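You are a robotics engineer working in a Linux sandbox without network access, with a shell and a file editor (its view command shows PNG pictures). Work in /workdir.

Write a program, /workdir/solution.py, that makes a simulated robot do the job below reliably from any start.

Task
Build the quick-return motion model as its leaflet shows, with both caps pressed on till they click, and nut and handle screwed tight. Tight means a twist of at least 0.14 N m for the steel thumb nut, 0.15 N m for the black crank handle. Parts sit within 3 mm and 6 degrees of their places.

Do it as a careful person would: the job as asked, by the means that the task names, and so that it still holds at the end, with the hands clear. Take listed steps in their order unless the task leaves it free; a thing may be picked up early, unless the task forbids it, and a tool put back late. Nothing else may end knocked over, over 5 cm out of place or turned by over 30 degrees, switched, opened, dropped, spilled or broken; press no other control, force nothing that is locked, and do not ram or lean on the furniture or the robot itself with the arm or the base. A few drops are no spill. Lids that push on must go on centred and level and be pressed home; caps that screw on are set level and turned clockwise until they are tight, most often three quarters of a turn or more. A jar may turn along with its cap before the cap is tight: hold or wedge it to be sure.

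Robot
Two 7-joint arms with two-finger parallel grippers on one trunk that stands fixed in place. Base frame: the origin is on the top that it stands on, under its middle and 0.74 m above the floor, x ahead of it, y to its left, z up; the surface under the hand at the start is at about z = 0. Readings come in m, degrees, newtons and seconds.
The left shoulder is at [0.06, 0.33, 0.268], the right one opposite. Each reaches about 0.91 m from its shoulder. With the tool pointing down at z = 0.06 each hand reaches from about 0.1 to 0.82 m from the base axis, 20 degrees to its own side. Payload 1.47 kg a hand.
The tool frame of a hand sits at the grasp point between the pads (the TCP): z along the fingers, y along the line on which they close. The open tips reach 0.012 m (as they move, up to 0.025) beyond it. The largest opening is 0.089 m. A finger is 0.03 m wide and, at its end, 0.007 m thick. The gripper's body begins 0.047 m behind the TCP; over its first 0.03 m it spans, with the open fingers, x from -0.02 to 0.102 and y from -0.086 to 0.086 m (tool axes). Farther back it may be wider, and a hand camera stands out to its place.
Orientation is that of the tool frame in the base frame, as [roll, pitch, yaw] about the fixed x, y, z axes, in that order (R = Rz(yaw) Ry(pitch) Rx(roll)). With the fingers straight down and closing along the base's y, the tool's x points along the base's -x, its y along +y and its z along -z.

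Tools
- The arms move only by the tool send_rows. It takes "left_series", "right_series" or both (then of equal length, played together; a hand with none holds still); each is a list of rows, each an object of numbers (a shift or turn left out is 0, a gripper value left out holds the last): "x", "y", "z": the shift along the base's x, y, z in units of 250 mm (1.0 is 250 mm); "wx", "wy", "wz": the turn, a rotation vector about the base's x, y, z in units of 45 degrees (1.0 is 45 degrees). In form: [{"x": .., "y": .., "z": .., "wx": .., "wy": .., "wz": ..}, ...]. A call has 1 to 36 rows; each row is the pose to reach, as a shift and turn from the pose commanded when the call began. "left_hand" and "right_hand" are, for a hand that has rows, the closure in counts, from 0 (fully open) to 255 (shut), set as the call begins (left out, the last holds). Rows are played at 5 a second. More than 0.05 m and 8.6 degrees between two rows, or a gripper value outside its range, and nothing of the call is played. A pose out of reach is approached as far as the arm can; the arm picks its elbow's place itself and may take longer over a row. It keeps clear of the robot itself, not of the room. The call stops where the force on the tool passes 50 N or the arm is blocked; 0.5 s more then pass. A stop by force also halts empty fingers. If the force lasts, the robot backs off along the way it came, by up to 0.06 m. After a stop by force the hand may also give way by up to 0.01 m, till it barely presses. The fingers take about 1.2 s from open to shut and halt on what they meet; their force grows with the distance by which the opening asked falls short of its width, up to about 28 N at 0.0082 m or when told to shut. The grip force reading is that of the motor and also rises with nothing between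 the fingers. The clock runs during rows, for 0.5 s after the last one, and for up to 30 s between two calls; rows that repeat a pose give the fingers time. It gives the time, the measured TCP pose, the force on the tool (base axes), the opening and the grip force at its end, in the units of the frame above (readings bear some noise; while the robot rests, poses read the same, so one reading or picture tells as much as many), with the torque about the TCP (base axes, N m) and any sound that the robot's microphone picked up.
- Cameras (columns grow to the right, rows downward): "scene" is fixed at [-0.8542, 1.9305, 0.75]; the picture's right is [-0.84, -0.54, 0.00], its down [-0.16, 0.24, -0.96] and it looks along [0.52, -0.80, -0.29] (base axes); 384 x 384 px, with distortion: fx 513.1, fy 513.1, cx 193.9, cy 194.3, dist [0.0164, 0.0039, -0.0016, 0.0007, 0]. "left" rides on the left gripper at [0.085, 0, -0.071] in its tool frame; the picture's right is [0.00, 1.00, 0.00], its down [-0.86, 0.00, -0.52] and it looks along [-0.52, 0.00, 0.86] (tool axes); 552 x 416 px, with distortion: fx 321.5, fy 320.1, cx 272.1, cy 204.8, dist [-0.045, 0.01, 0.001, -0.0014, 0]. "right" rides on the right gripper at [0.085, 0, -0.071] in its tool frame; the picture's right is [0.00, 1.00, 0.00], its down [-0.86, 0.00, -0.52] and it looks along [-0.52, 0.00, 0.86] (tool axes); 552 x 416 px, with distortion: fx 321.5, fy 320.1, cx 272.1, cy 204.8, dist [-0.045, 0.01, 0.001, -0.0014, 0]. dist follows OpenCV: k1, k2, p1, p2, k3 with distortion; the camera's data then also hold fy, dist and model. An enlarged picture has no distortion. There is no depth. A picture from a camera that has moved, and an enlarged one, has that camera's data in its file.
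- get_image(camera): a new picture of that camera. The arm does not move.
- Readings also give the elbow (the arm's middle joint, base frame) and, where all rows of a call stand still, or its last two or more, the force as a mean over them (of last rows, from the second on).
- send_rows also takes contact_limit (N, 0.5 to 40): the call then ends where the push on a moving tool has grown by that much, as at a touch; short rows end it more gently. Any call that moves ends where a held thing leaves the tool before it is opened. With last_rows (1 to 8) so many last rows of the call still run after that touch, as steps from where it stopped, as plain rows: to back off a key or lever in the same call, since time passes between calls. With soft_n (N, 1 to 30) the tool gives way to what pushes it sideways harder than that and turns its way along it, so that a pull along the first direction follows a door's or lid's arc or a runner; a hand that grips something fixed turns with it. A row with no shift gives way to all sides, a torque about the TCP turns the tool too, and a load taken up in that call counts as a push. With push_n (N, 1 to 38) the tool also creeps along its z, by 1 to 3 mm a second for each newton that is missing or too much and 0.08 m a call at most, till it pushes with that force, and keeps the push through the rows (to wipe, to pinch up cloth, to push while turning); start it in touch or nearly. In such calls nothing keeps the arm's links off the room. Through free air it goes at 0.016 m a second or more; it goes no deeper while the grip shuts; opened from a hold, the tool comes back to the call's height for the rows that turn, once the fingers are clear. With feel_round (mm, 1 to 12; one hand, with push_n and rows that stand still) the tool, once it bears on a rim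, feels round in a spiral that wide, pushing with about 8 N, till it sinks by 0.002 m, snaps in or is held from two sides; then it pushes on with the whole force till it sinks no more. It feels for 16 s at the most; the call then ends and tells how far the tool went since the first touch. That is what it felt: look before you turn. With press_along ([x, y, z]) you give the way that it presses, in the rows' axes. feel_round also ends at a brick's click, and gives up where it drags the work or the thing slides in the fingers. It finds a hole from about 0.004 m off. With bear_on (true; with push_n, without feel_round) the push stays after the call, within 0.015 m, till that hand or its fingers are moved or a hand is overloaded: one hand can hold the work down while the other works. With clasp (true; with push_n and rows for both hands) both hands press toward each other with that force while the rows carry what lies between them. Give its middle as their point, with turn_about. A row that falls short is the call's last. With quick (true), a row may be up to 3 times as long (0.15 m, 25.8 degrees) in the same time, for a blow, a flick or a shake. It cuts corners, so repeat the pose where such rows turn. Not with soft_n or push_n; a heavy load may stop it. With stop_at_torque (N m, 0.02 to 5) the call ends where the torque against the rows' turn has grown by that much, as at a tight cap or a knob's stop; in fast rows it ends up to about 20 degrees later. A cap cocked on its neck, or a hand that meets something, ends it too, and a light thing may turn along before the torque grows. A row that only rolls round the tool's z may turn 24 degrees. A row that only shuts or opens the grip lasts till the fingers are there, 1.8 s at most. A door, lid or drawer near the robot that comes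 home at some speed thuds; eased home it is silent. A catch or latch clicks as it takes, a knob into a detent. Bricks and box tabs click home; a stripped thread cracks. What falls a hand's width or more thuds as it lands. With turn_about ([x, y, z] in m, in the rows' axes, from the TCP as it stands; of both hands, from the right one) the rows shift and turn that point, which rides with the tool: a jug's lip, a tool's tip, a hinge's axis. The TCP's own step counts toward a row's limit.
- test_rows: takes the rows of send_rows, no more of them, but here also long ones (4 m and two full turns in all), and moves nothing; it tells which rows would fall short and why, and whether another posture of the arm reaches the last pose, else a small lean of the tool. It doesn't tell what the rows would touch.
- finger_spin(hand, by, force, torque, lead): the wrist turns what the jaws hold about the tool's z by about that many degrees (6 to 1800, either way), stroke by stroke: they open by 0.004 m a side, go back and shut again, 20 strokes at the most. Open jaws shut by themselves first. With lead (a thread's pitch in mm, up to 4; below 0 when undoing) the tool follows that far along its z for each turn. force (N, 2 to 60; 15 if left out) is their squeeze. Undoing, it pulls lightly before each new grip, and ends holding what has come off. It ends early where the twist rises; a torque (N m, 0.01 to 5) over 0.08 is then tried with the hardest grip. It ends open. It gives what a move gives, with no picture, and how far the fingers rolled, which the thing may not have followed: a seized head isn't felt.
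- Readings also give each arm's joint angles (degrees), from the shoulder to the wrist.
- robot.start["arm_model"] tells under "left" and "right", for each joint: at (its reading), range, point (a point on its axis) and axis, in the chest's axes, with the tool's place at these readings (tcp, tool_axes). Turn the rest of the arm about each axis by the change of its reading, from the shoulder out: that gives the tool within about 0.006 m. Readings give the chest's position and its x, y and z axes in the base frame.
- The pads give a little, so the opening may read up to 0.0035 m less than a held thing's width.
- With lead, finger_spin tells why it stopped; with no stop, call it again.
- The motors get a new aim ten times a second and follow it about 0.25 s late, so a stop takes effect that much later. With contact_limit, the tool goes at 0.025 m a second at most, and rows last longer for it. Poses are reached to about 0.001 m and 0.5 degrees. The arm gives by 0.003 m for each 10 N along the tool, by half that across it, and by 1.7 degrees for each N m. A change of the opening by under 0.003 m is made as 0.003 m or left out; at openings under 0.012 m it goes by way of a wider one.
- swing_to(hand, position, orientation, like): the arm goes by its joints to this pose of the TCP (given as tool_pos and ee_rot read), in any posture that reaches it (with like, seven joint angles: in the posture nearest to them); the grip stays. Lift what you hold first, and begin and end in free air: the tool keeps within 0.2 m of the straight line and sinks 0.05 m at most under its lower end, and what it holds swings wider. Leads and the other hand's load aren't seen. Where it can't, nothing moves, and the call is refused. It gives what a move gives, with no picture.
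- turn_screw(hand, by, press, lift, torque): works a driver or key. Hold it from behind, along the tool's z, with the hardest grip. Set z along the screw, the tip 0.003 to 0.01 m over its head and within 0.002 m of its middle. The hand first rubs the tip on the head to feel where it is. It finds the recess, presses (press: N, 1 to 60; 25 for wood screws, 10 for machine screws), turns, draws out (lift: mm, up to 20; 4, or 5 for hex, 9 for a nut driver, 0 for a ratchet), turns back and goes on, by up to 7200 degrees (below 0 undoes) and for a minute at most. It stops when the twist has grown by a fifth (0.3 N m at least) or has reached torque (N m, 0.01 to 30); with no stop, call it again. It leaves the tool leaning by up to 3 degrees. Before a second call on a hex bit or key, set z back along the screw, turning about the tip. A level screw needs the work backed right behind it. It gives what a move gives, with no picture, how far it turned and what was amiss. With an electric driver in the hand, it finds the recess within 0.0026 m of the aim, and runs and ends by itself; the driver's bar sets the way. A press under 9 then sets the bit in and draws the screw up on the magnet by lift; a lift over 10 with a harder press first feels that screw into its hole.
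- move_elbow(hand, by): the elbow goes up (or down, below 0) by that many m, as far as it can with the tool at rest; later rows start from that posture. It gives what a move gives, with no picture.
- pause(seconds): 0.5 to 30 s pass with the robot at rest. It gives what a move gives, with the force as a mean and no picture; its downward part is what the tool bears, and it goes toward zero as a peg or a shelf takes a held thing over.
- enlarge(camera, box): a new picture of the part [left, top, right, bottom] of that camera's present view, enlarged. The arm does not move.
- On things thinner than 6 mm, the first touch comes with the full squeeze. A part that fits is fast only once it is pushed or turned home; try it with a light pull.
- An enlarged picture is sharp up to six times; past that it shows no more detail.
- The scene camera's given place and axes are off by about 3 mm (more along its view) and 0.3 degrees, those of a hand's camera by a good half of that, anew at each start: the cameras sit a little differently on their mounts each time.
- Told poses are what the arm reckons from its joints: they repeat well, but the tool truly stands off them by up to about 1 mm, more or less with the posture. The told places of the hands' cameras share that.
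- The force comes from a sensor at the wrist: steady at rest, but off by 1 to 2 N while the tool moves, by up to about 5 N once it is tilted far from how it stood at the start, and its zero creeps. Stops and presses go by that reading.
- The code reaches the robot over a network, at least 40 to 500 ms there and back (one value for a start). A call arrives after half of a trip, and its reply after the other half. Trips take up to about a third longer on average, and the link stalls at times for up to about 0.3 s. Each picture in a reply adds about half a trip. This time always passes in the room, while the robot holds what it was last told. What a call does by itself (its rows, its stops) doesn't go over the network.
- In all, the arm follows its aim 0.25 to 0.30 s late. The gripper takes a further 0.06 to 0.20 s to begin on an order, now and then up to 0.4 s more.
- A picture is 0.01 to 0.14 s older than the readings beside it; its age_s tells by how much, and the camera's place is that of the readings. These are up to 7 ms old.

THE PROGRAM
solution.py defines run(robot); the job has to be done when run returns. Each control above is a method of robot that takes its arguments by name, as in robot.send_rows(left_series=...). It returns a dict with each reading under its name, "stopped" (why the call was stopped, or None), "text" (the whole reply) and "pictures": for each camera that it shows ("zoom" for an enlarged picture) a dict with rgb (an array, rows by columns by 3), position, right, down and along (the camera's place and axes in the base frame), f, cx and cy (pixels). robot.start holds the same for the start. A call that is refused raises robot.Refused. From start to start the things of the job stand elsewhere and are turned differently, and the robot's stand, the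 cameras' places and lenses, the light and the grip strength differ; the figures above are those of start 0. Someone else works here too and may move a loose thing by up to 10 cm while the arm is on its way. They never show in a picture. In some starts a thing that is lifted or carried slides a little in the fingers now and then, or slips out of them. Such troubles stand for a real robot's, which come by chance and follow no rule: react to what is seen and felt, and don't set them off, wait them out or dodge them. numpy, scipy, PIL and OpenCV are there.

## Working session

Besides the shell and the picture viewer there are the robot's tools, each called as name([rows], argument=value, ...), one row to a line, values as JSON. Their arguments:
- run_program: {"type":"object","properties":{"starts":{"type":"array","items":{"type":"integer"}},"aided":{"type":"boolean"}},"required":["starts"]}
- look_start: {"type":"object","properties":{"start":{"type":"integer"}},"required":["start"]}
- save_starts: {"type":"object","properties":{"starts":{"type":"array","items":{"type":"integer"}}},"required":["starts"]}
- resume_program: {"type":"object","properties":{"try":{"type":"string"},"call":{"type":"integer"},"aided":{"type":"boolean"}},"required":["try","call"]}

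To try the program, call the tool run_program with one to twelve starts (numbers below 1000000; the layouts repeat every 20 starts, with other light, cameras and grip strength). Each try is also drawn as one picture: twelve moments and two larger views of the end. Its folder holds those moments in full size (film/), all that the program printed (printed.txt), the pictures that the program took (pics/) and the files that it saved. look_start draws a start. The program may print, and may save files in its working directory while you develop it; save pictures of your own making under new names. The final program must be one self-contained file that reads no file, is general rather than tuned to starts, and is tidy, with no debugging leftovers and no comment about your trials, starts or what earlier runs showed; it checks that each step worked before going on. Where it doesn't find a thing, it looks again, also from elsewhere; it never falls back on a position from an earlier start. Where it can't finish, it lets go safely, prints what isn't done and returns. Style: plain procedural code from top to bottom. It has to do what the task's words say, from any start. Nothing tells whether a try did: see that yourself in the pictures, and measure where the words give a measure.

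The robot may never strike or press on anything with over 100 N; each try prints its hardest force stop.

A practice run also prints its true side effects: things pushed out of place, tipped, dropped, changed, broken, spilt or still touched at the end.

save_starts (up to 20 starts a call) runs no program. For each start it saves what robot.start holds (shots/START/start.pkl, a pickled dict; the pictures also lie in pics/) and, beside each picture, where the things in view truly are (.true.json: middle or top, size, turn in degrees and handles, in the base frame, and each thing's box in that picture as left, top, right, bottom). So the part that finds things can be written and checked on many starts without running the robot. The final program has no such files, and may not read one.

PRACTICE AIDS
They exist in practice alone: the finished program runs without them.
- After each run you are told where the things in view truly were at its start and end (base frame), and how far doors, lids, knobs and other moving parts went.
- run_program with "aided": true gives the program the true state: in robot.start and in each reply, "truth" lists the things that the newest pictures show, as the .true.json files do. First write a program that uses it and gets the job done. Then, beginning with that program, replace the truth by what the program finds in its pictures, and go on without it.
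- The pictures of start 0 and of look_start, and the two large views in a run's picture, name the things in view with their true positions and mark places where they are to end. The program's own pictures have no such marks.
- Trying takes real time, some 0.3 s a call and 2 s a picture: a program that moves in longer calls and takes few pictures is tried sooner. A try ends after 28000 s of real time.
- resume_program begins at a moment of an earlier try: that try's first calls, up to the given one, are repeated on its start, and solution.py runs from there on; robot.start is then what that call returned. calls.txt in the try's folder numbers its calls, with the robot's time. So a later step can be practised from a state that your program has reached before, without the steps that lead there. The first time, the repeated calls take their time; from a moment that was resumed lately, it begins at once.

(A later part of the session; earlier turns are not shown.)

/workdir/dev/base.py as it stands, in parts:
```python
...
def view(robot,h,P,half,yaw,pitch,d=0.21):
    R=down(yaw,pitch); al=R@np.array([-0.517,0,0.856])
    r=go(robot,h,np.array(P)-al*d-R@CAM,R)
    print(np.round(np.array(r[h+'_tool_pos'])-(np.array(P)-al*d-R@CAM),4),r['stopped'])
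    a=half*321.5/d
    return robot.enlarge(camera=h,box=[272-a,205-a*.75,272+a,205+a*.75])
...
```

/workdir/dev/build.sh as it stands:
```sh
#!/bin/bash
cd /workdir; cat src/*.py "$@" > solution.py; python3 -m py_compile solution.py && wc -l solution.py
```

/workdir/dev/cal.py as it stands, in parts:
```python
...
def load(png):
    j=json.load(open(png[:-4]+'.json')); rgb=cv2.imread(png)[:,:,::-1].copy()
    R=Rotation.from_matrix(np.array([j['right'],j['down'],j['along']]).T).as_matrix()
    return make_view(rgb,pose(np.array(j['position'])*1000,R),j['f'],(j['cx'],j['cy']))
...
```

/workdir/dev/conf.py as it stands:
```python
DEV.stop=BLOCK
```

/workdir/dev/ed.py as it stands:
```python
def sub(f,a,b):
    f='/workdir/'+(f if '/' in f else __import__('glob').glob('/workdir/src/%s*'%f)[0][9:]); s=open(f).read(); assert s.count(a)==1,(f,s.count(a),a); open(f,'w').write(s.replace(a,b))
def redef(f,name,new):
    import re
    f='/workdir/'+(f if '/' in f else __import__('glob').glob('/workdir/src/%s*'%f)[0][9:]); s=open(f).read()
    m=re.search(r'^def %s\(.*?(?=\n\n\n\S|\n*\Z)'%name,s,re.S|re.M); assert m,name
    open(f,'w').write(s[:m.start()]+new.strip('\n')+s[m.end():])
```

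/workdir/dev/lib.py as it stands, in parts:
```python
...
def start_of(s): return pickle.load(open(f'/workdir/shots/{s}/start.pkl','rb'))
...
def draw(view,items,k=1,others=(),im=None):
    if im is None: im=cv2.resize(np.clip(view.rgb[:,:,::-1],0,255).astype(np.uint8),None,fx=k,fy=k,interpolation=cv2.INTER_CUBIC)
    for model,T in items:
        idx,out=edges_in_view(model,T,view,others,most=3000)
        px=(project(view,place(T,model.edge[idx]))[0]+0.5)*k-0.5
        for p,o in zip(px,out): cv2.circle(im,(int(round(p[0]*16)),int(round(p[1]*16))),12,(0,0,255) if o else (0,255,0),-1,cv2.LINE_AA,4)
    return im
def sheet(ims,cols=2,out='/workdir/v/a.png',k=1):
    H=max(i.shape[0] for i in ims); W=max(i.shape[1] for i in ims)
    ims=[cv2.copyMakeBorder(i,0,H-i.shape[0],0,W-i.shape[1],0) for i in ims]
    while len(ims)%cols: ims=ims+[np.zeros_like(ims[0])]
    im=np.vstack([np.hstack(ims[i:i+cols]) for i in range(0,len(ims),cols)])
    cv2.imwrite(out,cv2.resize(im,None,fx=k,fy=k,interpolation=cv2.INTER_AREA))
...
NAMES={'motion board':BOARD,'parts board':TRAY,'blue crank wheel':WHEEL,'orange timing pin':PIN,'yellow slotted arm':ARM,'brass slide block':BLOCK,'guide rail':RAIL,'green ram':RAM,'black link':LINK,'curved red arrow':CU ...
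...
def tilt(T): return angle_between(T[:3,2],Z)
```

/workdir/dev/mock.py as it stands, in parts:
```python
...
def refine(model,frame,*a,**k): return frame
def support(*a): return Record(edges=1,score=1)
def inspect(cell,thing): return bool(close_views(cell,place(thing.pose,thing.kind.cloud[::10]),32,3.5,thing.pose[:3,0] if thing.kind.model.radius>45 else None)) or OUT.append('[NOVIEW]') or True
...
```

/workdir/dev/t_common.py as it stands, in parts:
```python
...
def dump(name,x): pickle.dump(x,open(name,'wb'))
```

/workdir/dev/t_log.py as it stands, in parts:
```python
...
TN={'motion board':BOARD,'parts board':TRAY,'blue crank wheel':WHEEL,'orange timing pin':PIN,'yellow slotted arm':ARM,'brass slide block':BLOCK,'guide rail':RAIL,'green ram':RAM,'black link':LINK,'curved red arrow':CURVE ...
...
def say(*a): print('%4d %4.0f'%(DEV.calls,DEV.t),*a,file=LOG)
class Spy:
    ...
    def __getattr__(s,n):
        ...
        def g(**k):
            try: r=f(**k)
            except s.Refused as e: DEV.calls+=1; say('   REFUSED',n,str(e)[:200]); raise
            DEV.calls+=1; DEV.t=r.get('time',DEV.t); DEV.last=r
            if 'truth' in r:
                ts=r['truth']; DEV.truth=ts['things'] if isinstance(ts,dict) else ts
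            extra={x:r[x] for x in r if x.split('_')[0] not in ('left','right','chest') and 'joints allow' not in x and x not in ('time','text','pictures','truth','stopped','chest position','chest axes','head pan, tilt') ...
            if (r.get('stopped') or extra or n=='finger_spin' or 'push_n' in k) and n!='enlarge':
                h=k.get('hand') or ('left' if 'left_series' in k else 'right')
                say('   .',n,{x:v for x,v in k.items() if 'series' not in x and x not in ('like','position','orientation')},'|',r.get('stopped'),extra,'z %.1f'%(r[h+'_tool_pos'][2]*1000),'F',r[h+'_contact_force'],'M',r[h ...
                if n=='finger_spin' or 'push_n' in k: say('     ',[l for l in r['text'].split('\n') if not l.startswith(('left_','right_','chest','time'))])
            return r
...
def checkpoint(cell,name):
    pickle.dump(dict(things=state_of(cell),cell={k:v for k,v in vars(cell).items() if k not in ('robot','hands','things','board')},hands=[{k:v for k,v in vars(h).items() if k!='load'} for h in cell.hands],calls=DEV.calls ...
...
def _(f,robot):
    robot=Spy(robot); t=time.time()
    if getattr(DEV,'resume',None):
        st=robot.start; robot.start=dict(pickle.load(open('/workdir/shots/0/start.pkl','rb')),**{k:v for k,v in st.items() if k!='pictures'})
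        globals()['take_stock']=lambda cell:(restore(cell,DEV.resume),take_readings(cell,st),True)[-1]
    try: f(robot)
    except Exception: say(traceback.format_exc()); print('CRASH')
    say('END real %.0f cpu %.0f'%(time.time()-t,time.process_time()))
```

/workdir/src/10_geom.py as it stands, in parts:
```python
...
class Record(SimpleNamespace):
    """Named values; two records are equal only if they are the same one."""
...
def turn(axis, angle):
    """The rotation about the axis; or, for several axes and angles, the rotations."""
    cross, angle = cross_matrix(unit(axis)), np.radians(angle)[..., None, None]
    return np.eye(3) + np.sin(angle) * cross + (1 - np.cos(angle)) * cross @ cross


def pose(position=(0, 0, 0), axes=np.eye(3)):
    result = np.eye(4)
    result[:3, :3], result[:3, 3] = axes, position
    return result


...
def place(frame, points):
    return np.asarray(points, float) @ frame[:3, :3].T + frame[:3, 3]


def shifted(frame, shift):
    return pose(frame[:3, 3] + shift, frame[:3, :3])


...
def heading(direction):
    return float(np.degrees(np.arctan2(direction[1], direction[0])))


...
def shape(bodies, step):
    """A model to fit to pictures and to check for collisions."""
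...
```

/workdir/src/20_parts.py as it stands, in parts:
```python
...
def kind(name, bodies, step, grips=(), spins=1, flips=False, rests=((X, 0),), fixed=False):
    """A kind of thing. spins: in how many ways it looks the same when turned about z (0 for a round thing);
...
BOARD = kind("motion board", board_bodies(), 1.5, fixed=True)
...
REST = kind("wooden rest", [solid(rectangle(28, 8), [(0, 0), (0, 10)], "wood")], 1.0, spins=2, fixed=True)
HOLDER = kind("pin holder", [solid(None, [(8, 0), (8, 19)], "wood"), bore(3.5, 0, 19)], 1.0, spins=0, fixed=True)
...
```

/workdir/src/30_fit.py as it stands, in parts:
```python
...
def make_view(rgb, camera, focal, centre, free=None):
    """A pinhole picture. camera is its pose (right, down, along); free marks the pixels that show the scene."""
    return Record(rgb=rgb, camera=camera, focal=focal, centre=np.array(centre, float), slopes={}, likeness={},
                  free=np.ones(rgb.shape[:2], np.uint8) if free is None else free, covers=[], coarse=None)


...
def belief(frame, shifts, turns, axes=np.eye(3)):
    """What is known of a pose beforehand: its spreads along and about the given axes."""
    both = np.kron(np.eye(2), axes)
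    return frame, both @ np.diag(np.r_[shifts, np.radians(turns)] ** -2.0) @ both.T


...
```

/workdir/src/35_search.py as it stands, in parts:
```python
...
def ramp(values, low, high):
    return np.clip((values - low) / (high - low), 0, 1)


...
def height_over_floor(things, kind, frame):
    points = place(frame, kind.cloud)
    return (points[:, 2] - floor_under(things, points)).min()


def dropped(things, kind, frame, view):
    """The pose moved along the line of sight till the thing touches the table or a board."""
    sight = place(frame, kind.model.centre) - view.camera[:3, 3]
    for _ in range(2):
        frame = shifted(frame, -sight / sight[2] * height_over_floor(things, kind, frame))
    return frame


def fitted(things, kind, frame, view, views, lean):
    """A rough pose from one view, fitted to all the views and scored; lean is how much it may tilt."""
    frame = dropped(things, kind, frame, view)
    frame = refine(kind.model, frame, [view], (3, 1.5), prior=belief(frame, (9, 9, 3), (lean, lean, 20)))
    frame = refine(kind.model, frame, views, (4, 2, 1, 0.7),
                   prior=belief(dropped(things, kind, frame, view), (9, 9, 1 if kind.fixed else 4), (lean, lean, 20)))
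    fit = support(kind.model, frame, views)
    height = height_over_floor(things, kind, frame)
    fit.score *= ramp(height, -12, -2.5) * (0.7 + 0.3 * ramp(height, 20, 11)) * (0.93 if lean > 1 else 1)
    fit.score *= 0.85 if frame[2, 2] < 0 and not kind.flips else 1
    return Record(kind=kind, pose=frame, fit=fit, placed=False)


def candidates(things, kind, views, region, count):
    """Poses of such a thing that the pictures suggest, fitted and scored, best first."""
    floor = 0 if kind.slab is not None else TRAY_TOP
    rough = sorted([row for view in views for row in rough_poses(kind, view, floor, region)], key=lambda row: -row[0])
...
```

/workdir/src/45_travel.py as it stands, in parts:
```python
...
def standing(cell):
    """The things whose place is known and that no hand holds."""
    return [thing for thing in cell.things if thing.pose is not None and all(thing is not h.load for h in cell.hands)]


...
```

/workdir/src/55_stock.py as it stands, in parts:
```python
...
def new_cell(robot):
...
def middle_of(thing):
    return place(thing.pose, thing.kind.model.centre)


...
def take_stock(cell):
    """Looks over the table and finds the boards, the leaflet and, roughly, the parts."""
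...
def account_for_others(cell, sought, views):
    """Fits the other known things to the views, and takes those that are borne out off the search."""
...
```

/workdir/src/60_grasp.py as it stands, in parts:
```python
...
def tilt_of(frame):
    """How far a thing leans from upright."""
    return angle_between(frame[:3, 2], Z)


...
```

```bash
cd /workdir/runs/016_start15 && cat log.txt | cut -c1-260 | head -90
```

```text
  36   25 stock True cpu 18 board [279.2 -99.8  -0.9] -90.4 leaf [531.  -89.8] [array([-0.9, -1.2,  4. ]), array([-1.3, -0.2,  1.5])]
  36   25 STEP crank wheel 0
  42   46  inspect crank wheel True [246.8 252.1  26.5] s0.64 err [-0.2  0.1 -0.5] tilt 0/0 cpu 0.6
  42   46  plan right cost 1.70 open +18 pitch 0 lean 0 yaw 22 at [11.   0.   8.5] cpu 0.3
  46   55    . send_rows {'right_hand': 135} | None {"right joints allow a turn about the tool's z of": [150.0, -250.0]} z 86.5 F [0.1, -0.3, 0.3] M [0.04, 0.02, -0.01] w 41.6
  48   59    . send_rows {'contact_limit': 5} | None {"right joints allow a turn about the tool's z of": [150.0, -260.0]} z 46.9 F [0.1, -0.2, 0.3] M [0.03, 0.03, -0.01] w 41.6
  49   61    . send_rows {'contact_limit': 5} | None {"right joints allow a turn about the tool's z of": [150.0, -260.0]} z 41.9 F [-0.2, -0.3, 0.4] M [0.04, -0.02, -0.01] w 41.6
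  49   61   advance left 0.6 F [-0.2 -0.3  0.4] off [-0.33, -0.15]
  50   62    . send_rows {'right_hand': 255} | None {"right joints allow a turn about the tool's z of": [150.0, -260.0]} z 41.9 F [-0.1, -0.3, 0.3] M [0.08, -0.02, -0.01] w 24.0
  51   65    . send_rows {} | None {"right joints allow a turn about the tool's z of": [150.0, -250.0]} z 67.0 F [0.1, -0.2, -0.3] M [0.03, 0.02, -0.01] w 24.0
  52   67    . send_rows {} | None {"right joints allow a turn about the tool's z of": [150.0, -250.0]} z 122.3 F [0.0, 0.0, -0.2] M [0.0, 0.01, -0.01] w 24.0
  54   67   load e0.68 d [-0.16, -0.03, 0.13] [-0.1 -0.  -0.3] err [-0.6  0.1 -0.3] tilt 0/0 cpu 0.2
  54   67  pick True w 24.0/24.0
  58   73   seat True board e0.67 d[-0.2 -0.3 -0.2] cpu 0.1
  61   75   load e0.67 d [0.6, 0.06, 2.23] [ 0.  -0.9 -0.2] err [-0.7 -0.4 -1.5] tilt 1/1 cpu 0.2
  63   82    . send_rows {'contact_limit': 6} | stopped in row 23 (right hand): the force on the tool changed by as much as was asked; the commanded pose now lies on the row's line, as far along as the tool got {"right joints allow a turn about the tool's z of
  63   82   advance left 1.6 F [ 0.  -0.2  0.5] off [-0.01, -0.03]
  64   83    . send_rows {'right_hand': 169} | None {"right joints allow a turn about the tool's z of": [310.0, -40.0]} z 54.9 F [0.0, -0.2, 0.3] M [0.03, 0.0, 0.0] w 30.4
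  65   85    . send_rows {} | None {"right joints allow a turn about the tool's z of": [310.0, -40.0]} z 75.3 F [0.1, -0.1, 0.0] M [0.02, 0.02, -0.01] w 30.4
  66   87    . send_rows {'right_hand': 0} | None {"right joints allow a turn about the tool's z of": [320.0, -40.0]} z 124.9 F [0.3, -0.2, 0.6] M [0.03, 0.05, -0.01] w 88.8
  67   87  seated True e0.65 d [ 0.  -0.   0.4] truth vs seat err [ 0.3 -0.3 -1.2] tilt 0/0
  67   87 STEP timing pin 0
  71   92  inspect timing pin True [487.8 318.4  25.5] s0.82 err [-1.2  0.4 -0.5] tilt 0/0 cpu 0.6
  71   92  plan left cost 0.75 open +18 pitch 0 lean 0 yaw -7 at [ 0.   0.  18.5] cpu 1.1
  74   97    . send_rows {'left_hand': 157} | None {"left joints allow a turn about the tool's z of": [170.0, -180.0]} z 96.7 F [0.0, 0.0, 0.2] M [0.01, 0.0, 0.0] w 34.0
  76  101    . send_rows {'contact_limit': 5} | None {"left joints allow a turn about the tool's z of": [210.0, -190.0]} z 57.6 F [0.0, -0.1, -0.2] M [0.01, 0.01, 0.01] w 34.0
  77  103    . send_rows {'contact_limit': 5} | None {"left joints allow a turn about the tool's z of": [210.0, -190.0]} z 52.1 F [0.1, -0.2, -0.1] M [0.03, 0.02, 0.01] w 34.0
  77  103   advance left 0.4 F [ 0.1 -0.2 -0.1] off [0.45, -0.23]
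  78  104    . send_rows {'left_hand': 255} | None {"left joints allow a turn about the tool's z of": [210.0, -190.0]} z 52.1 F [0.1, 0.0, 0.1] M [-0.01, 0.01, 0.01] w 15.9
  79  107    . send_rows {} | None {"left joints allow a turn about the tool's z of": [170.0, -180.0]} z 76.4 F [0.0, -0.1, -0.1] M [0.02, 0.0, 0.0] w 15.9
  80  108    . send_rows {} | None {"left joints allow a turn about the tool's z of": [170.0, -180.0]} z 131.6 F [0.1, -0.2, -0.1] M [0.02, 0.01, 0.01] w 15.9
  81  108   load e0.76 d [-0.06, -0.03, 0.1] [0.2 0.1 0. ] err [-0.9  0.1 -0.4] tilt 0/0 cpu 0.1
  81  108  pick True w 15.9/16.0
  86  116   seat True board e0.64 d[-0.7  0.6  1.2] wheel e0.70 d[-0.4  0.6  1. ] cpu 0.1
  88  118   load e0.75 d [-0.04, 0.02, 0.05] [-0.1  0.   0. ] err [-0.7  0.5 -0.4] tilt 0/0 cpu 0.1
  90  122    . send_rows {'contact_limit': 6} | None {"left joints allow a turn about the tool's z of": [260.0, -130.0]} z 65.8 F [0.1, 0.1, 0.1] M [-0.01, 0.02, 0.01] w 15.9
  90  122   advance left 0.1 F [0.1 0.1 0.1] off [0.09, 0.02]
  92  126    . send_rows {'contact_limit': 6} | None {"left joints allow a turn about the tool's z of": [260.0, -170.0]} z 53.4 F [0.0, -0.3, 0.1] M [0.04, 0.01, 0.01] w 15.9
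  92  126   advance left -0.3 F [ 0.  -0.3  0.1] off [-0.3, -0.1]
  93  128    . send_rows {'left_hand': 192} | None {"left joints allow a turn about the tool's z of": [260.0, -170.0]} z 53.3 F [0.0, -0.2, 0.1] M [0.03, 0.0, 0.01] w 21.6
  94  129    . send_rows {} | None {"left joints allow a turn about the tool's z of": [230.0, -130.0]} z 73.5 F [0.1, -0.1, -0.1] M [0.02, 0.01, 0.0] w 21.6
  95  131    . send_rows {'left_hand': 0} | None {"left joints allow a turn about the tool's z of": [220.0, -130.0]} z 123.1 F [0.1, -0.1, 0.2] M [0.02, 0.01, 0.0] w 88.8
  96  131  seated True e0.85 d [-0.3 -0.1 -0.2] truth vs seat err [-0.4  0.5 -0.4] tilt 0/0
  96  131 STEP slotted arm 0
 106  137  inspect slotted arm True [399.6 394.   21. ] s0.47 err [-0.4  1.   1. ] tilt 0/0 cpu 1.5
 106  137  plan left cost 1.48 open +18 pitch 0 lean 0 yaw -3 at [103.    0.   -0.5] cpu 0.3
 110  143    . send_rows {'left_hand': 103} | None {"left joints allow a turn about the tool's z of": [160.0, -190.0]} z 78.6 F [0.1, 0.0, 0.1] M [-0.01, 0.03, 0.01] w 52.8
 112  147    . send_rows {'contact_limit': 5} | None {"left joints allow a turn about the tool's z of": [160.0, -180.0]} z 38.9 F [0.2, -0.1, 0.4] M [0.01, 0.02, 0.01] w 52.8
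 113  149    . send_rows {'contact_limit': 5} | None {"left joints allow a turn about the tool's z of": [160.0, -180.0]} z 34.9 F [0.0, -0.1, 0.3] M [0.01, 0.0, 0.01] w 52.8
 113  149   advance left 1.2 F [ 0.  -0.1  0.3] off [-0.09, -0.18]
 114  151    . send_rows {'left_hand': 255} | None {"left joints allow a turn about the tool's z of": [160.0, -180.0]} z 34.2 F [0.0, -0.3, 0.4] M [0.05, 0.01, 0.0] w 34.8
 115  153    . send_rows {} | None {"left joints allow a turn about the tool's z of": [160.0, -180.0]} z 58.8 F [0.1, -0.1, -0.2] M [0.02, 0.01, 0.0] w 34.8
 116  155    . send_rows {} | None {"left joints allow a turn about the tool's z of": [170.0, -190.0]} z 114.8 F [0.1, -0.2, -0.3] M [0.02, 0.02, 0.0] w 34.8
 118  155   load e0.59 d [-0.62, -0.05, -0.02] [-0.8  0.7 -0.1] err [-1.5 -0.1  0.5] tilt 1/0 cpu 0.2
 118  155  pick True w 34.8/35.0
 124  162   seat True board e0.64 d[-0.7 -0.2 -0.9] wheel e0.60 d[-0.8 -0.2 -1.2] cpu 0.1
 127  164   load e0.67 d [0.55, -0.18, 0.01] [-0.1 -0.3  0.1] err [ 0.1  0.3 -0.2] tilt 0/1 cpu 0.2
 129  171    . send_rows {'contact_limit': 6} | None {"left joints allow a turn about the tool's z of": [360.0, -20.0]} z 62.7 F [0.3, 0.2, 4.6] M [0.42, 0.09, -0.02] w 34.8
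 129  171   advance left 2.0 F [0.3 0.2 4.6] off [0.55, -0.53]
 130  173    . send_rows {'left_hand': 137} | None {"left joints allow a turn about the tool's z of": [360.0, -20.0]} z 62.6 F [-0.1, 0.0, 0.2] M [0.0, -0.02, 0.01] w 40.8
 131  174    . send_rows {} | None {"left joints allow a turn about the tool's z of": [360.0, -20.0]} z 81.2 F [0.1, -0.2, 0.0] M [0.04, 0.02, 0.0] w 41.3
 132  176    . send_rows {'left_hand': 0} | None {"left joints allow a turn about the tool's z of": [340.0, -20.0]} z 130.9 F [0.0, -0.2, 0.2] M [0.04, 0.01, 0.01] w 88.8
 134  176  seated True e0.35 d [ 0.4  1.2 -0. ] truth vs seat err [-1.9  1.8 -2.6] tilt 0/10
 134  176 STEP slide block 0
 138  183  inspect slide block True [460.7 247.7  21.4] s0.39 err [-0.3 -0.3  8.4] tilt 0/0 cpu 0.4
 138  183  plan left cost 2.72 open +18 pitch 0 lean 0 yaw -50 at [0.  0.  3.5] cpu 6.2
 141  193    . send_rows {'left_hand': 146} | None {"left joints allow a turn about the tool's z of": [130.0, -210.0]} z 90.3 F [0.0, -0.1, 0.2] M [0.02, -0.01, 0.0] w 37.6
 143  197    . send_rows {'contact_limit': 5} | None {"left joints allow a turn about the tool's z of": [140.0, -220.0]} z 51.4 F [-0.1, -0.3, 0.1] M [0.05, -0.01, 0.01] w 37.6
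 144  199    . send_rows {'contact_limit': 5} | None {"left joints allow a turn about the tool's z of": [140.0, -220.0]} z 46.2 F [-0.2, -0.1, 0.1] M [0.03, -0.03, 0.0] w 37.6
 144  199   advance left 0.7 F [-0.2 -0.1  0.1] off [0.2, -0.19]
 145  200    . send_rows {'left_hand': 255} | None {"left joints allow a turn about the tool's z of": [140.0, -220.0]} z 46.1 F [-0.2, -0.1, 0.2] M [0.02, -0.03, 0.0] w 0.0
 146  202    . send_rows {'left_hand': 146} | None {"left joints allow a turn about the tool's z of": [140.0, -220.0]} z 46.1 F [-0.1, -0.1, 0.2] M [0.02, -0.01, 0.0] w 38.0
 147  204    . send_rows {} | None {"left joints allow a turn about the tool's z of": [130.0, -210.0]} z 90.7 F [-0.1, -0.1, 0.2] M [0.03, -0.01, 0.0] w 38.0
 148  205    . send_rows {'left_hand': 0} | None {"left joints allow a turn about the tool's z of": [130.0, -210.0]} z 90.5 F [0.0, -0.1, 0.2] M [0.03, 0.0, 0.0] w 88.8
 148  205  pick False w 88.8/20.0
 152  209  inspect slide block True [460.2 247.5  20.5] s0.40 err [-0.8 -0.5  7.5] tilt 0/0 cpu 0.6
 152  209  plan left cost 2.71 open +18 pitch 0 lean 0 yaw -49 at [0.  0.  3.5] cpu 5.8
 155  220    . send_rows {'left_hand': 146} | None {"left joints allow a turn about the tool's z of": [130.0, -210.0]} z 89.3 F [0.0, -0.4, 0.3] M [0.07, 0.01, 0.01] w 37.6
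 157  224    . send_rows {'contact_limit': 5} | None {"left joints allow a turn about the tool's z of": [140.0, -220.0]} z 50.5 F [0.1, -0.2, 0.3] M [0.03, 0.02, 0.01] w 37.6
 158  225    . send_rows {'contact_limit': 5} | None {"left joints allow a turn about the tool's z of": [140.0, -220.0]} z 45.2 F [-0.1, -0.2, 0.4] M [0.03, -0.01, 0.01] w 37.6
 158  225   advance left 0.5 F [-0.1 -0.2  0.4] off [-0.29, 0.29]
 159  227    . send_rows {'left_hand': 255} | None {"left joints allow a turn about the tool's z of": [140.0, -220.0]} z 45.2 F [-0.2, -0.3, 0.3] M [0.04, -0.02, 0.01] w 0.0
 160  228    . send_rows {'left_hand': 146} | None {"left joints allow a turn about the tool's z of": [140.0, -220.0]} z 45.2 F [-0.2, -0.2, 0.4] M [0.04, -0.02, 0.01] w 38.0
 161  230    . send_rows {} | None {"left joints allow a turn about the tool's z of": [130.0, -210.0]} z 90.6 F [-0.1, -0.2, 0.2] M [0.04, -0.01, 0.0] w 38.0
 162  232    . send_rows {'left_hand': 0} | None {"left joints allow a turn about the tool's z of": [130.0, -210.0]} z 90.4 F [-0.1, -0.2, 0.3] M [0.04, -0.01, 0.0] w 88.8
 162  232  pick False w 88.8/20.0
 166  235  inspect slide block True [460.4 247.4  21.5] s0.40 err [-0.6 -0.6  8.5] tilt 0/0 cpu 0.4
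 166  235  plan left cost 2.71 open +18 pitch 0 lean 0 yaw -49 at [0.  0.  3.5] cpu 6.0
 169  246    . send_rows {'left_hand': 146} | None {"left joints allow a turn about the tool's z of": [130.0, -210.0]} z 90.3 F [-0.1, -0.1, 0.3] M [0.02, 0.0, 0.01] w 37.6
 171  250    . send_rows {'contact_limit': 5} | None {"left joints allow a turn about the tool's z of": [140.0, -220.0]} z 51.7 F [0.0, -0.2, 0.2] M [0.03, 0.0, 0.01] w 37.6
```

```bash
cd /workdir && sed -i "s/and x not in ('time','text'/and 'joints allow' not in x and x not in ('time','text'/" dev/t_log.py && cat > dev/show.py <<'E'
import sys,cv2,numpy as np,glob
# show.py run pattern... : stacks overlays
fs=[f for p in sys.argv[2:] for f in sorted(glob.glob(glob.glob('/workdir/runs/%s*'%sys.argv[1])[0]+'/'+p+'*') if '/' in p else sorted(glob.glob(glob.glob('/workdir/runs/%s'%sys.argv[1])[0]+'/s*'+p+'*.jpg')))]
ims=[cv2.imread(f) for f in fs]; rows=[[]]; W=1300
for f,i in zip(fs,ims):
    if i.shape[1]>W: i=cv2.resize(i,None,fx=W/i.shape[1],fy=W/i.shape[1],interpolation=cv2.INTER_AREA)
    cv2.putText(i,f.split('/')[-1][:22],(4,16),0,0.5,(255,0,255),1)
    if sum(j.shape[1] for j in rows[-1])+i.shape[1]>W: rows.append([])
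    rows[-1].append(i)
out=[]
for r in rows:
    H=max(i.shape[0] for i in r); r=np.hstack([cv2.copyMakeBorder(i,0,H-i.shape[0],0,0,0) for i in r]); out.append(cv2.copyMakeBorder(r,0,0,0,W-r.shape[1],0))
cv2.imwrite('/workdir/v/a.png',np.vstack(out)); print(len(fs),np.vstack(out).shape)
E
python3 dev/show.py 016_start15 0124 0134 0138; tail -32 runs/016_start15/log.txt | grep -v allow | cut -c1-200
```

```text
3 (2228, 1300, 3)
 214  330   advance left -0.4 F [-0.2  0.2  0.2] off [0.32, 0.01]
 218  336  pick False w 88.8/20.0
 222  340  inspect slide block True [460.5 247.6  21.3] s0.38 err [-0.5 -0.4  8.3] tilt 0/0 cpu 0.5
 222  340  plan left cost 2.71 open +18 pitch 0 lean 0 yaw -48 at [0.  0.  3.5] cpu 6.3
 228  357   advance left -1.0 F [0.1 0.2 0.1] off [0.3, -0.11]
 232  363  pick False w 88.8/20.0
 236  367  inspect slide block True [460.5 248.9  17.5] s0.39 err [-0.5  0.9  4.5] tilt 14/0 cpu 0.4
 236  367  plan left cost 3.06 open +18 pitch 0 lean 14 yaw -49 at [0.  0.  3.5] cpu 3.0
 242  380   advance left -0.2 F [0.1 0.2 0.1] off [0.28, -0.91]
 246  386   load e0.76 d [1.65, -0.03, 3.91] [-0.2 13.9  0.3] err [-0.8 -0.3 -0.5] tilt 0/0 cpu 0.3
 246  386  pick True w 20.0/20.0
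 246  386 FAILED slide block
 246  386 END real 355 cpu 75
```

View /workdir/v/a.png

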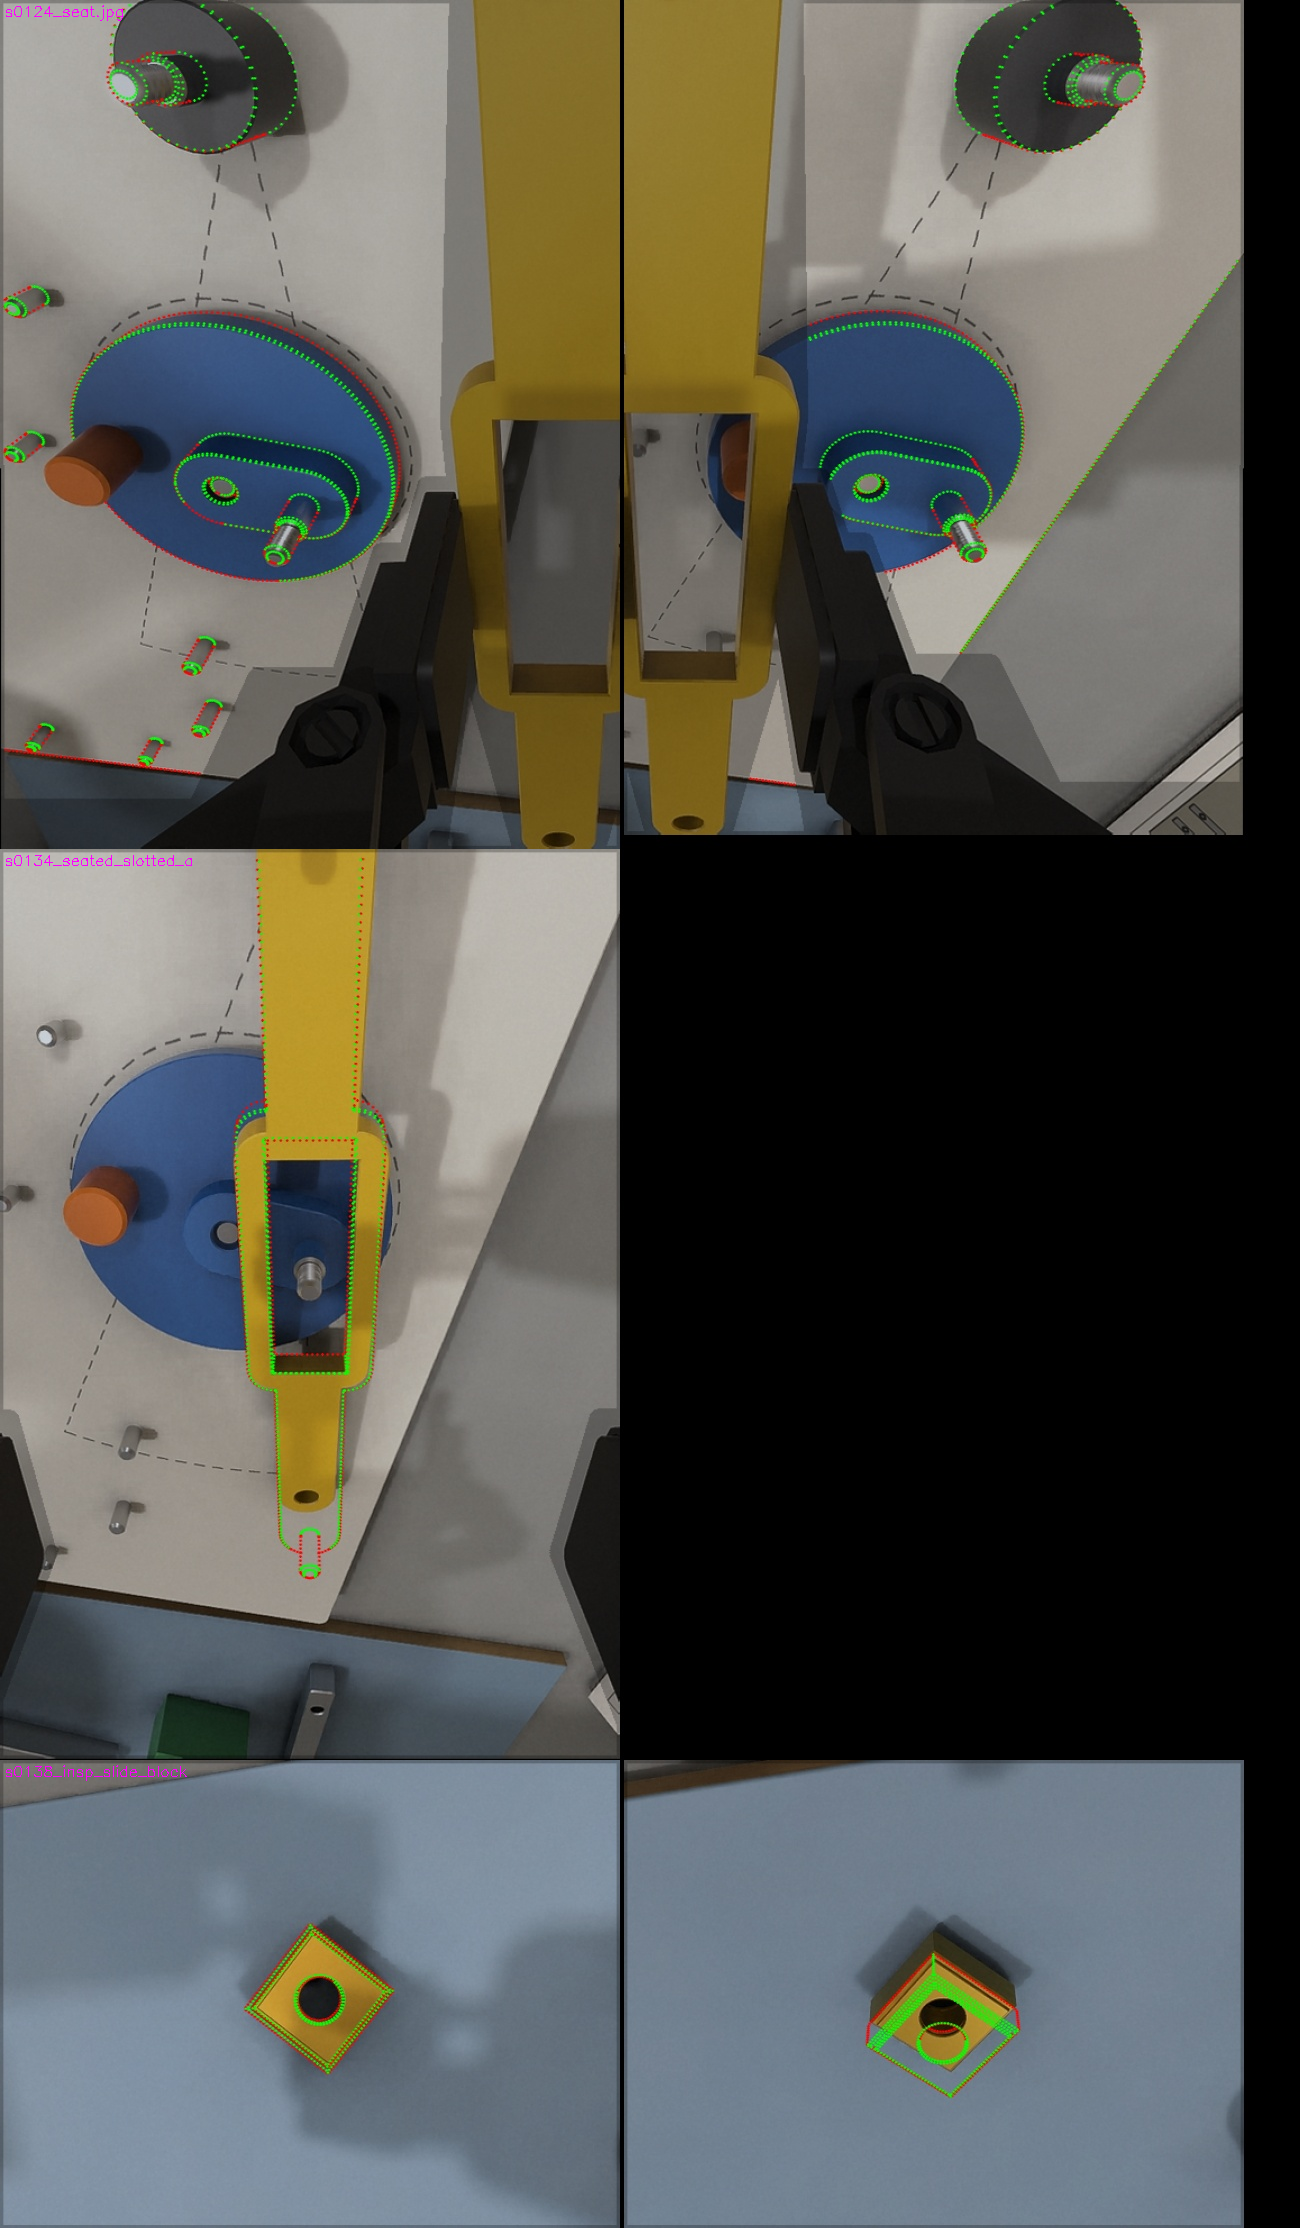

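```bash
cd /workdir && cat >> dev/lib.py <<'E'
KINDS={k.name:k for k in list(NAMES.values())+[REST,HOLDER]}
def kept(f):
    d=pickle.load(open(glob.glob(f)[0],'rb')); vs=[]
    for v in d['views']:
        w=make_view((cv2.imdecode(v['jpg'],1)/0.7).astype(np.float16),v['camera'],v['focal'],v['centre'],cv2.imdecode(v['free'],0)); w.distance=v['distance']; vs.append(w)
    d['views']=vs
    if 'state' in d:
        cell=new_cell(Record(start=start_of(0))); cell.things=[Record(kind=KINDS[n],pose=p,placed=q) for n,p,q in d['state']]; cell.board=[t for t in cell.things if t.kind is BOARD][0]; d['cell']=cell
    return Record(**d)
E
cat > dev/i1.py <<'E'
exec(open('/workdir/dev/lib.py').read())
for f in sys.argv[1:]:
    d=kept(f); cell=d.cell; th=cell.things[d.index]; k=th.kind; c=middle_of(th); print(k.name,c,[(t.kind.name,t.pose[:3,3]) for t in cell.things if t.kind.slab is not None])
    account_for_others(cell,th,d.views)
    for g in candidates(standing(cell),k,d.views,lambda p:np.linalg.norm((p-c)[:,:2],axis=1)<30,6): print(middle_of(g),'tilt %.0f yaw %.0f s%.2f e%.2f c%.2f'%(tilt_of(g.pose),heading(g.pose[:3,0]),g.fit.score,g.fit.edges,g.fit.colour),height_over_floor(standing(cell),k,g.pose))
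E
python3 dev/i1.py 'runs/016*/k0106*' 'runs/016*/k0138*'; python3 dev/show.py 016_start15 0106
```

```text
slotted arm [399.89 393.17  18.34] [('motion board', array([278.22, -99.48,   0.13])), ('parts board', array([ 349.47, -406.84,   -0.11])), ('parts board', array([349.28, 273.47,  -0.22]))]
[399.59 394.01  20.99] tilt 0 yaw 177 s0.47 e0.47 c0.94 1.1217583822877444
[397.73 394.08  21.18] tilt 1 yaw -3 s0.44 e0.44 c0.92 1.2356707408098497
[399.66 394.07  20.77] tilt 1 yaw 177 s0.43 e0.46 c0.94 0.8546647363498749
[399.3  394.03  21.02] tilt 0 yaw -3 s0.41 e0.44 c0.93 1.1355178448210168
[399.48 394.11   6.48] tilt 179 yaw 177 s0.00 e0.49 c0.94 -12.758903359384032
[399.48 394.23   6.58] tilt 179 yaw 177 s0.00 e0.50 c0.91 -12.581684848662864
[397.85 394.16   6.42] tilt 180 yaw -3 s0.00 e0.45 c0.93 -13.61886268343557
[397.83 394.03   6.24] tilt 179 yaw -3 s0.00 e0.45 c0.93 -13.922009337184562
slide block [460.47 249.02  13.84] [('motion board', array([277.51, -99.67,  -0.72])), ('parts board', array([ 349.47, -406.84,   -0.11])), ('parts board', array([349.28, 273.47,  -0.22]))]
[460.74 247.68  21.43] tilt 0 yaw 40 s0.38 e0.38 c0.75 8.408759848041104
[460.64 247.57  21.34] tilt 3 yaw 41 s0.37 e0.40 c0.74 7.806375823266055
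[460.29 246.97  14.92] tilt 38 yaw -50 s0.31 e0.34 c0.88 -2.8345224267788405
[464.65 249.7   16.7 ] tilt 90 yaw -50 s0.21 e0.21 c0.77 -1.318133374225443
1 (465, 1300, 3)
```

View /workdir/v/a.png

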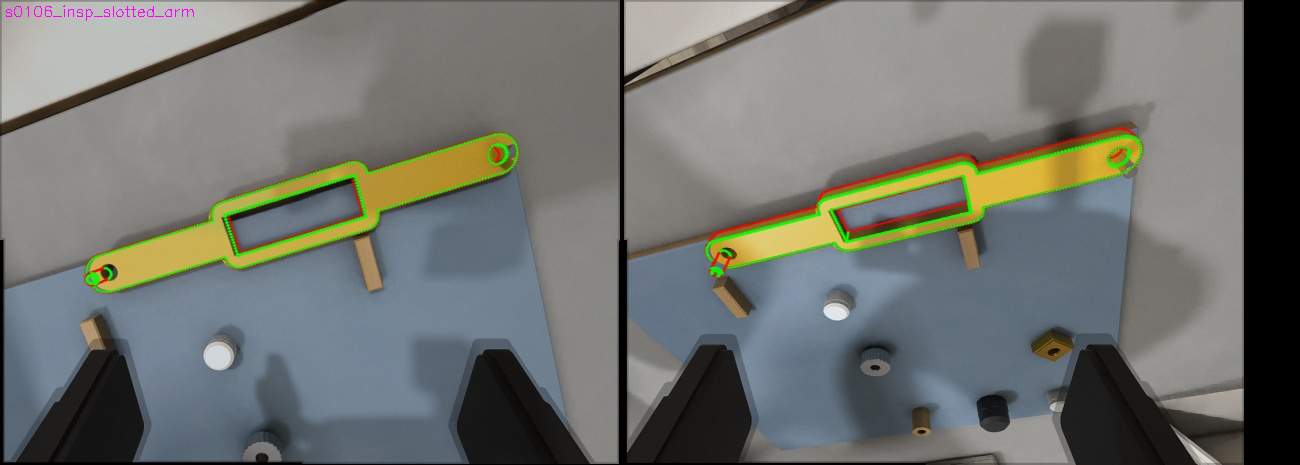

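```bash
cd /workdir && cat > dev/i2.py <<'E'
exec(open('/workdir/dev/lib.py').read())
d=kept('runs/016*/k0138*'); cell=d.cell; th=cell.things[d.index]; k=th.kind; m=k.model; vs=d.views; things=standing(cell)
T=dropped(things,k,d.pose,vs[0]); print(place(T,m.centre),support(m,T,vs))
for r in (4,2,1,.7):
    print(r,[place(refine(m,T,v,(r,),prior=belief(T,(9,9,4),(.3,.3,20))),m.centre) for v in (vs[:1],vs[1:],vs)])
T2=refine(m,T,vs,(1,.7,.4)); print(place(T2,m.centre),support(m,T2,vs))
sheet([draw(v,[(m,T2)],1.2) for v in vs])
E
python3 dev/i2.py
```

```text
[460.41 247.63  13.02] Record(edges=np.float64(0.6824630861382108), colour=np.float64(0.8684865562991664), seen=np.float64(1.0), score=np.float64(0.6824630861382108))
4 [array([460.69, 247.3 ,  20.71]), array([462.94, 247.16,  16.4 ]), array([460.49, 247.44,  13.15])]
2 [array([460.81, 247.32,  24.93]), array([461.17, 247.51,  14.21]), array([460.5 , 247.49,  13.35])]
1 [array([460.26, 247.33,  10.22]), array([461.43, 247.45,  14.61]), array([460.38, 247.57,  13.16])]
0.7 [array([460.24, 247.39,  10.44]), array([461.61, 247.42,  14.85]), array([460.34, 247.59,  13.11])]
[460.34 247.6   13.13] Record(edges=np.float64(0.6864739752558894), colour=np.float64(0.870282963484795), seen=np.float64(1.0), score=np.float64(0.6864739752558894))
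```

```bash
cd /workdir && python3 - <<'E'
exec(open('/workdir/dev/ed.py').read())
redef('35','fitted','''
def fitted(things, kind, frame, view, views, lean):
    """A rough pose from one view, fitted to all the views and scored; lean is how much it may tilt."""
    frame = dropped(things, kind, frame, view)
    frame = refine(kind.model, frame, [view], (3, 1.5), prior=belief(frame, (9, 9, 0.3), (lean, lean, 20)))
    frame, sight = dropped(things, kind, frame, view), view.camera[:3, 3] - place(frame, kind.model.centre)
    prior, found = belief(frame, (9, 9, 0.5 if kind.fixed else 2), (lean, lean, 20)), []
    for lift in (0, 9) if len(views) > 1 and not kind.fixed else (0,):
        frame = refine(kind.model, shifted(prior[0], lift * sight / sight[2]), views, (3, 1.5, 0.8, 0.5), prior=prior)
        fit = support(kind.model, frame, views)
        height = height_over_floor(things, kind, frame)
        fit.score *= ramp(height, -12, -2.5) * (0.7 + 0.3 * ramp(height, 20, 11)) * (0.93 if lean > 1 else 1)
        fit.score *= 0.85 if frame[2, 2] < 0 and not kind.flips else 1
        found.append(Record(kind=kind, pose=frame, fit=fit, placed=False))
    return max(found, key=lambda thing: thing.fit.score)
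''')
sub('dev/t_log.py',"say('END real %.0f cpu %.0f'%(time.time()-t,time.process_time()))","say('END real %.0f cpu %.0f rss %d'%(time.time()-t,time.process_time(),__import__('resource').getrusage(0).ru_maxrss/1000))")
E
cat > dev/conf.py <<'E'
def run(robot):
    cell=new_cell(robot); take_stock(cell)
    s=int(os.getcwd().split('start')[-1])%20; ts=json.load(open('/workdir/data/truth%d.json'%s)); used=[]
    for th in cell.things[:14]:
        tr=[t for t in ts if TN.get(t['name']) is th.kind and t not in used]
        if not tr: say('no truth',th.kind.name); continue
        t=min(tr,key=lambda t:0 if th.pose is None else np.linalg.norm(np.array(t['centre'])*1000-middle_of(th))); used.append(t); c=np.array(t['centre'])*1000
        if th.pose is None or np.linalg.norm(c-middle_of(th))>15:
            say('SURVEY MISSED',th.kind.name,c,None if th.pose is None else middle_of(th)); R=turn(Z,t['yaw']); th.pose=pose(c-R@th.kind.model.centre,R)
        inspect(cell,th)
    checkpoint(cell,'final.pkl')
import json
E
python3 - <<'E'
import pickle,json
for s in range(20,40):
    ts=pickle.load(open(f'/workdir/data/survey{s}.pkl','rb'))['truth']; json.dump(ts,open(f'/workdir/data/truth{s-20}.json','w'))
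    if len([t for t in ts if 'board' not in t['name'] and 'leaf' not in t['name']])!=14: print(s,len(ts))
print(ts[3])
E
dev/build.sh dev/t_log.py; df -h /workdir | tail -1; du -sh runs
```

```text
{'name': 'yellow slotted arm', 'centre': [0.321, 0.322, 0.02], 'size': [0.225, 0.035, 0.023], 'yaw': 108.0, 'tilt': 5, 'foot_top_z': [-0.001, 0.04]}
2069 solution.py
/dev/vda        252G  3.7G   78G   5% /
1.4G	runs
```

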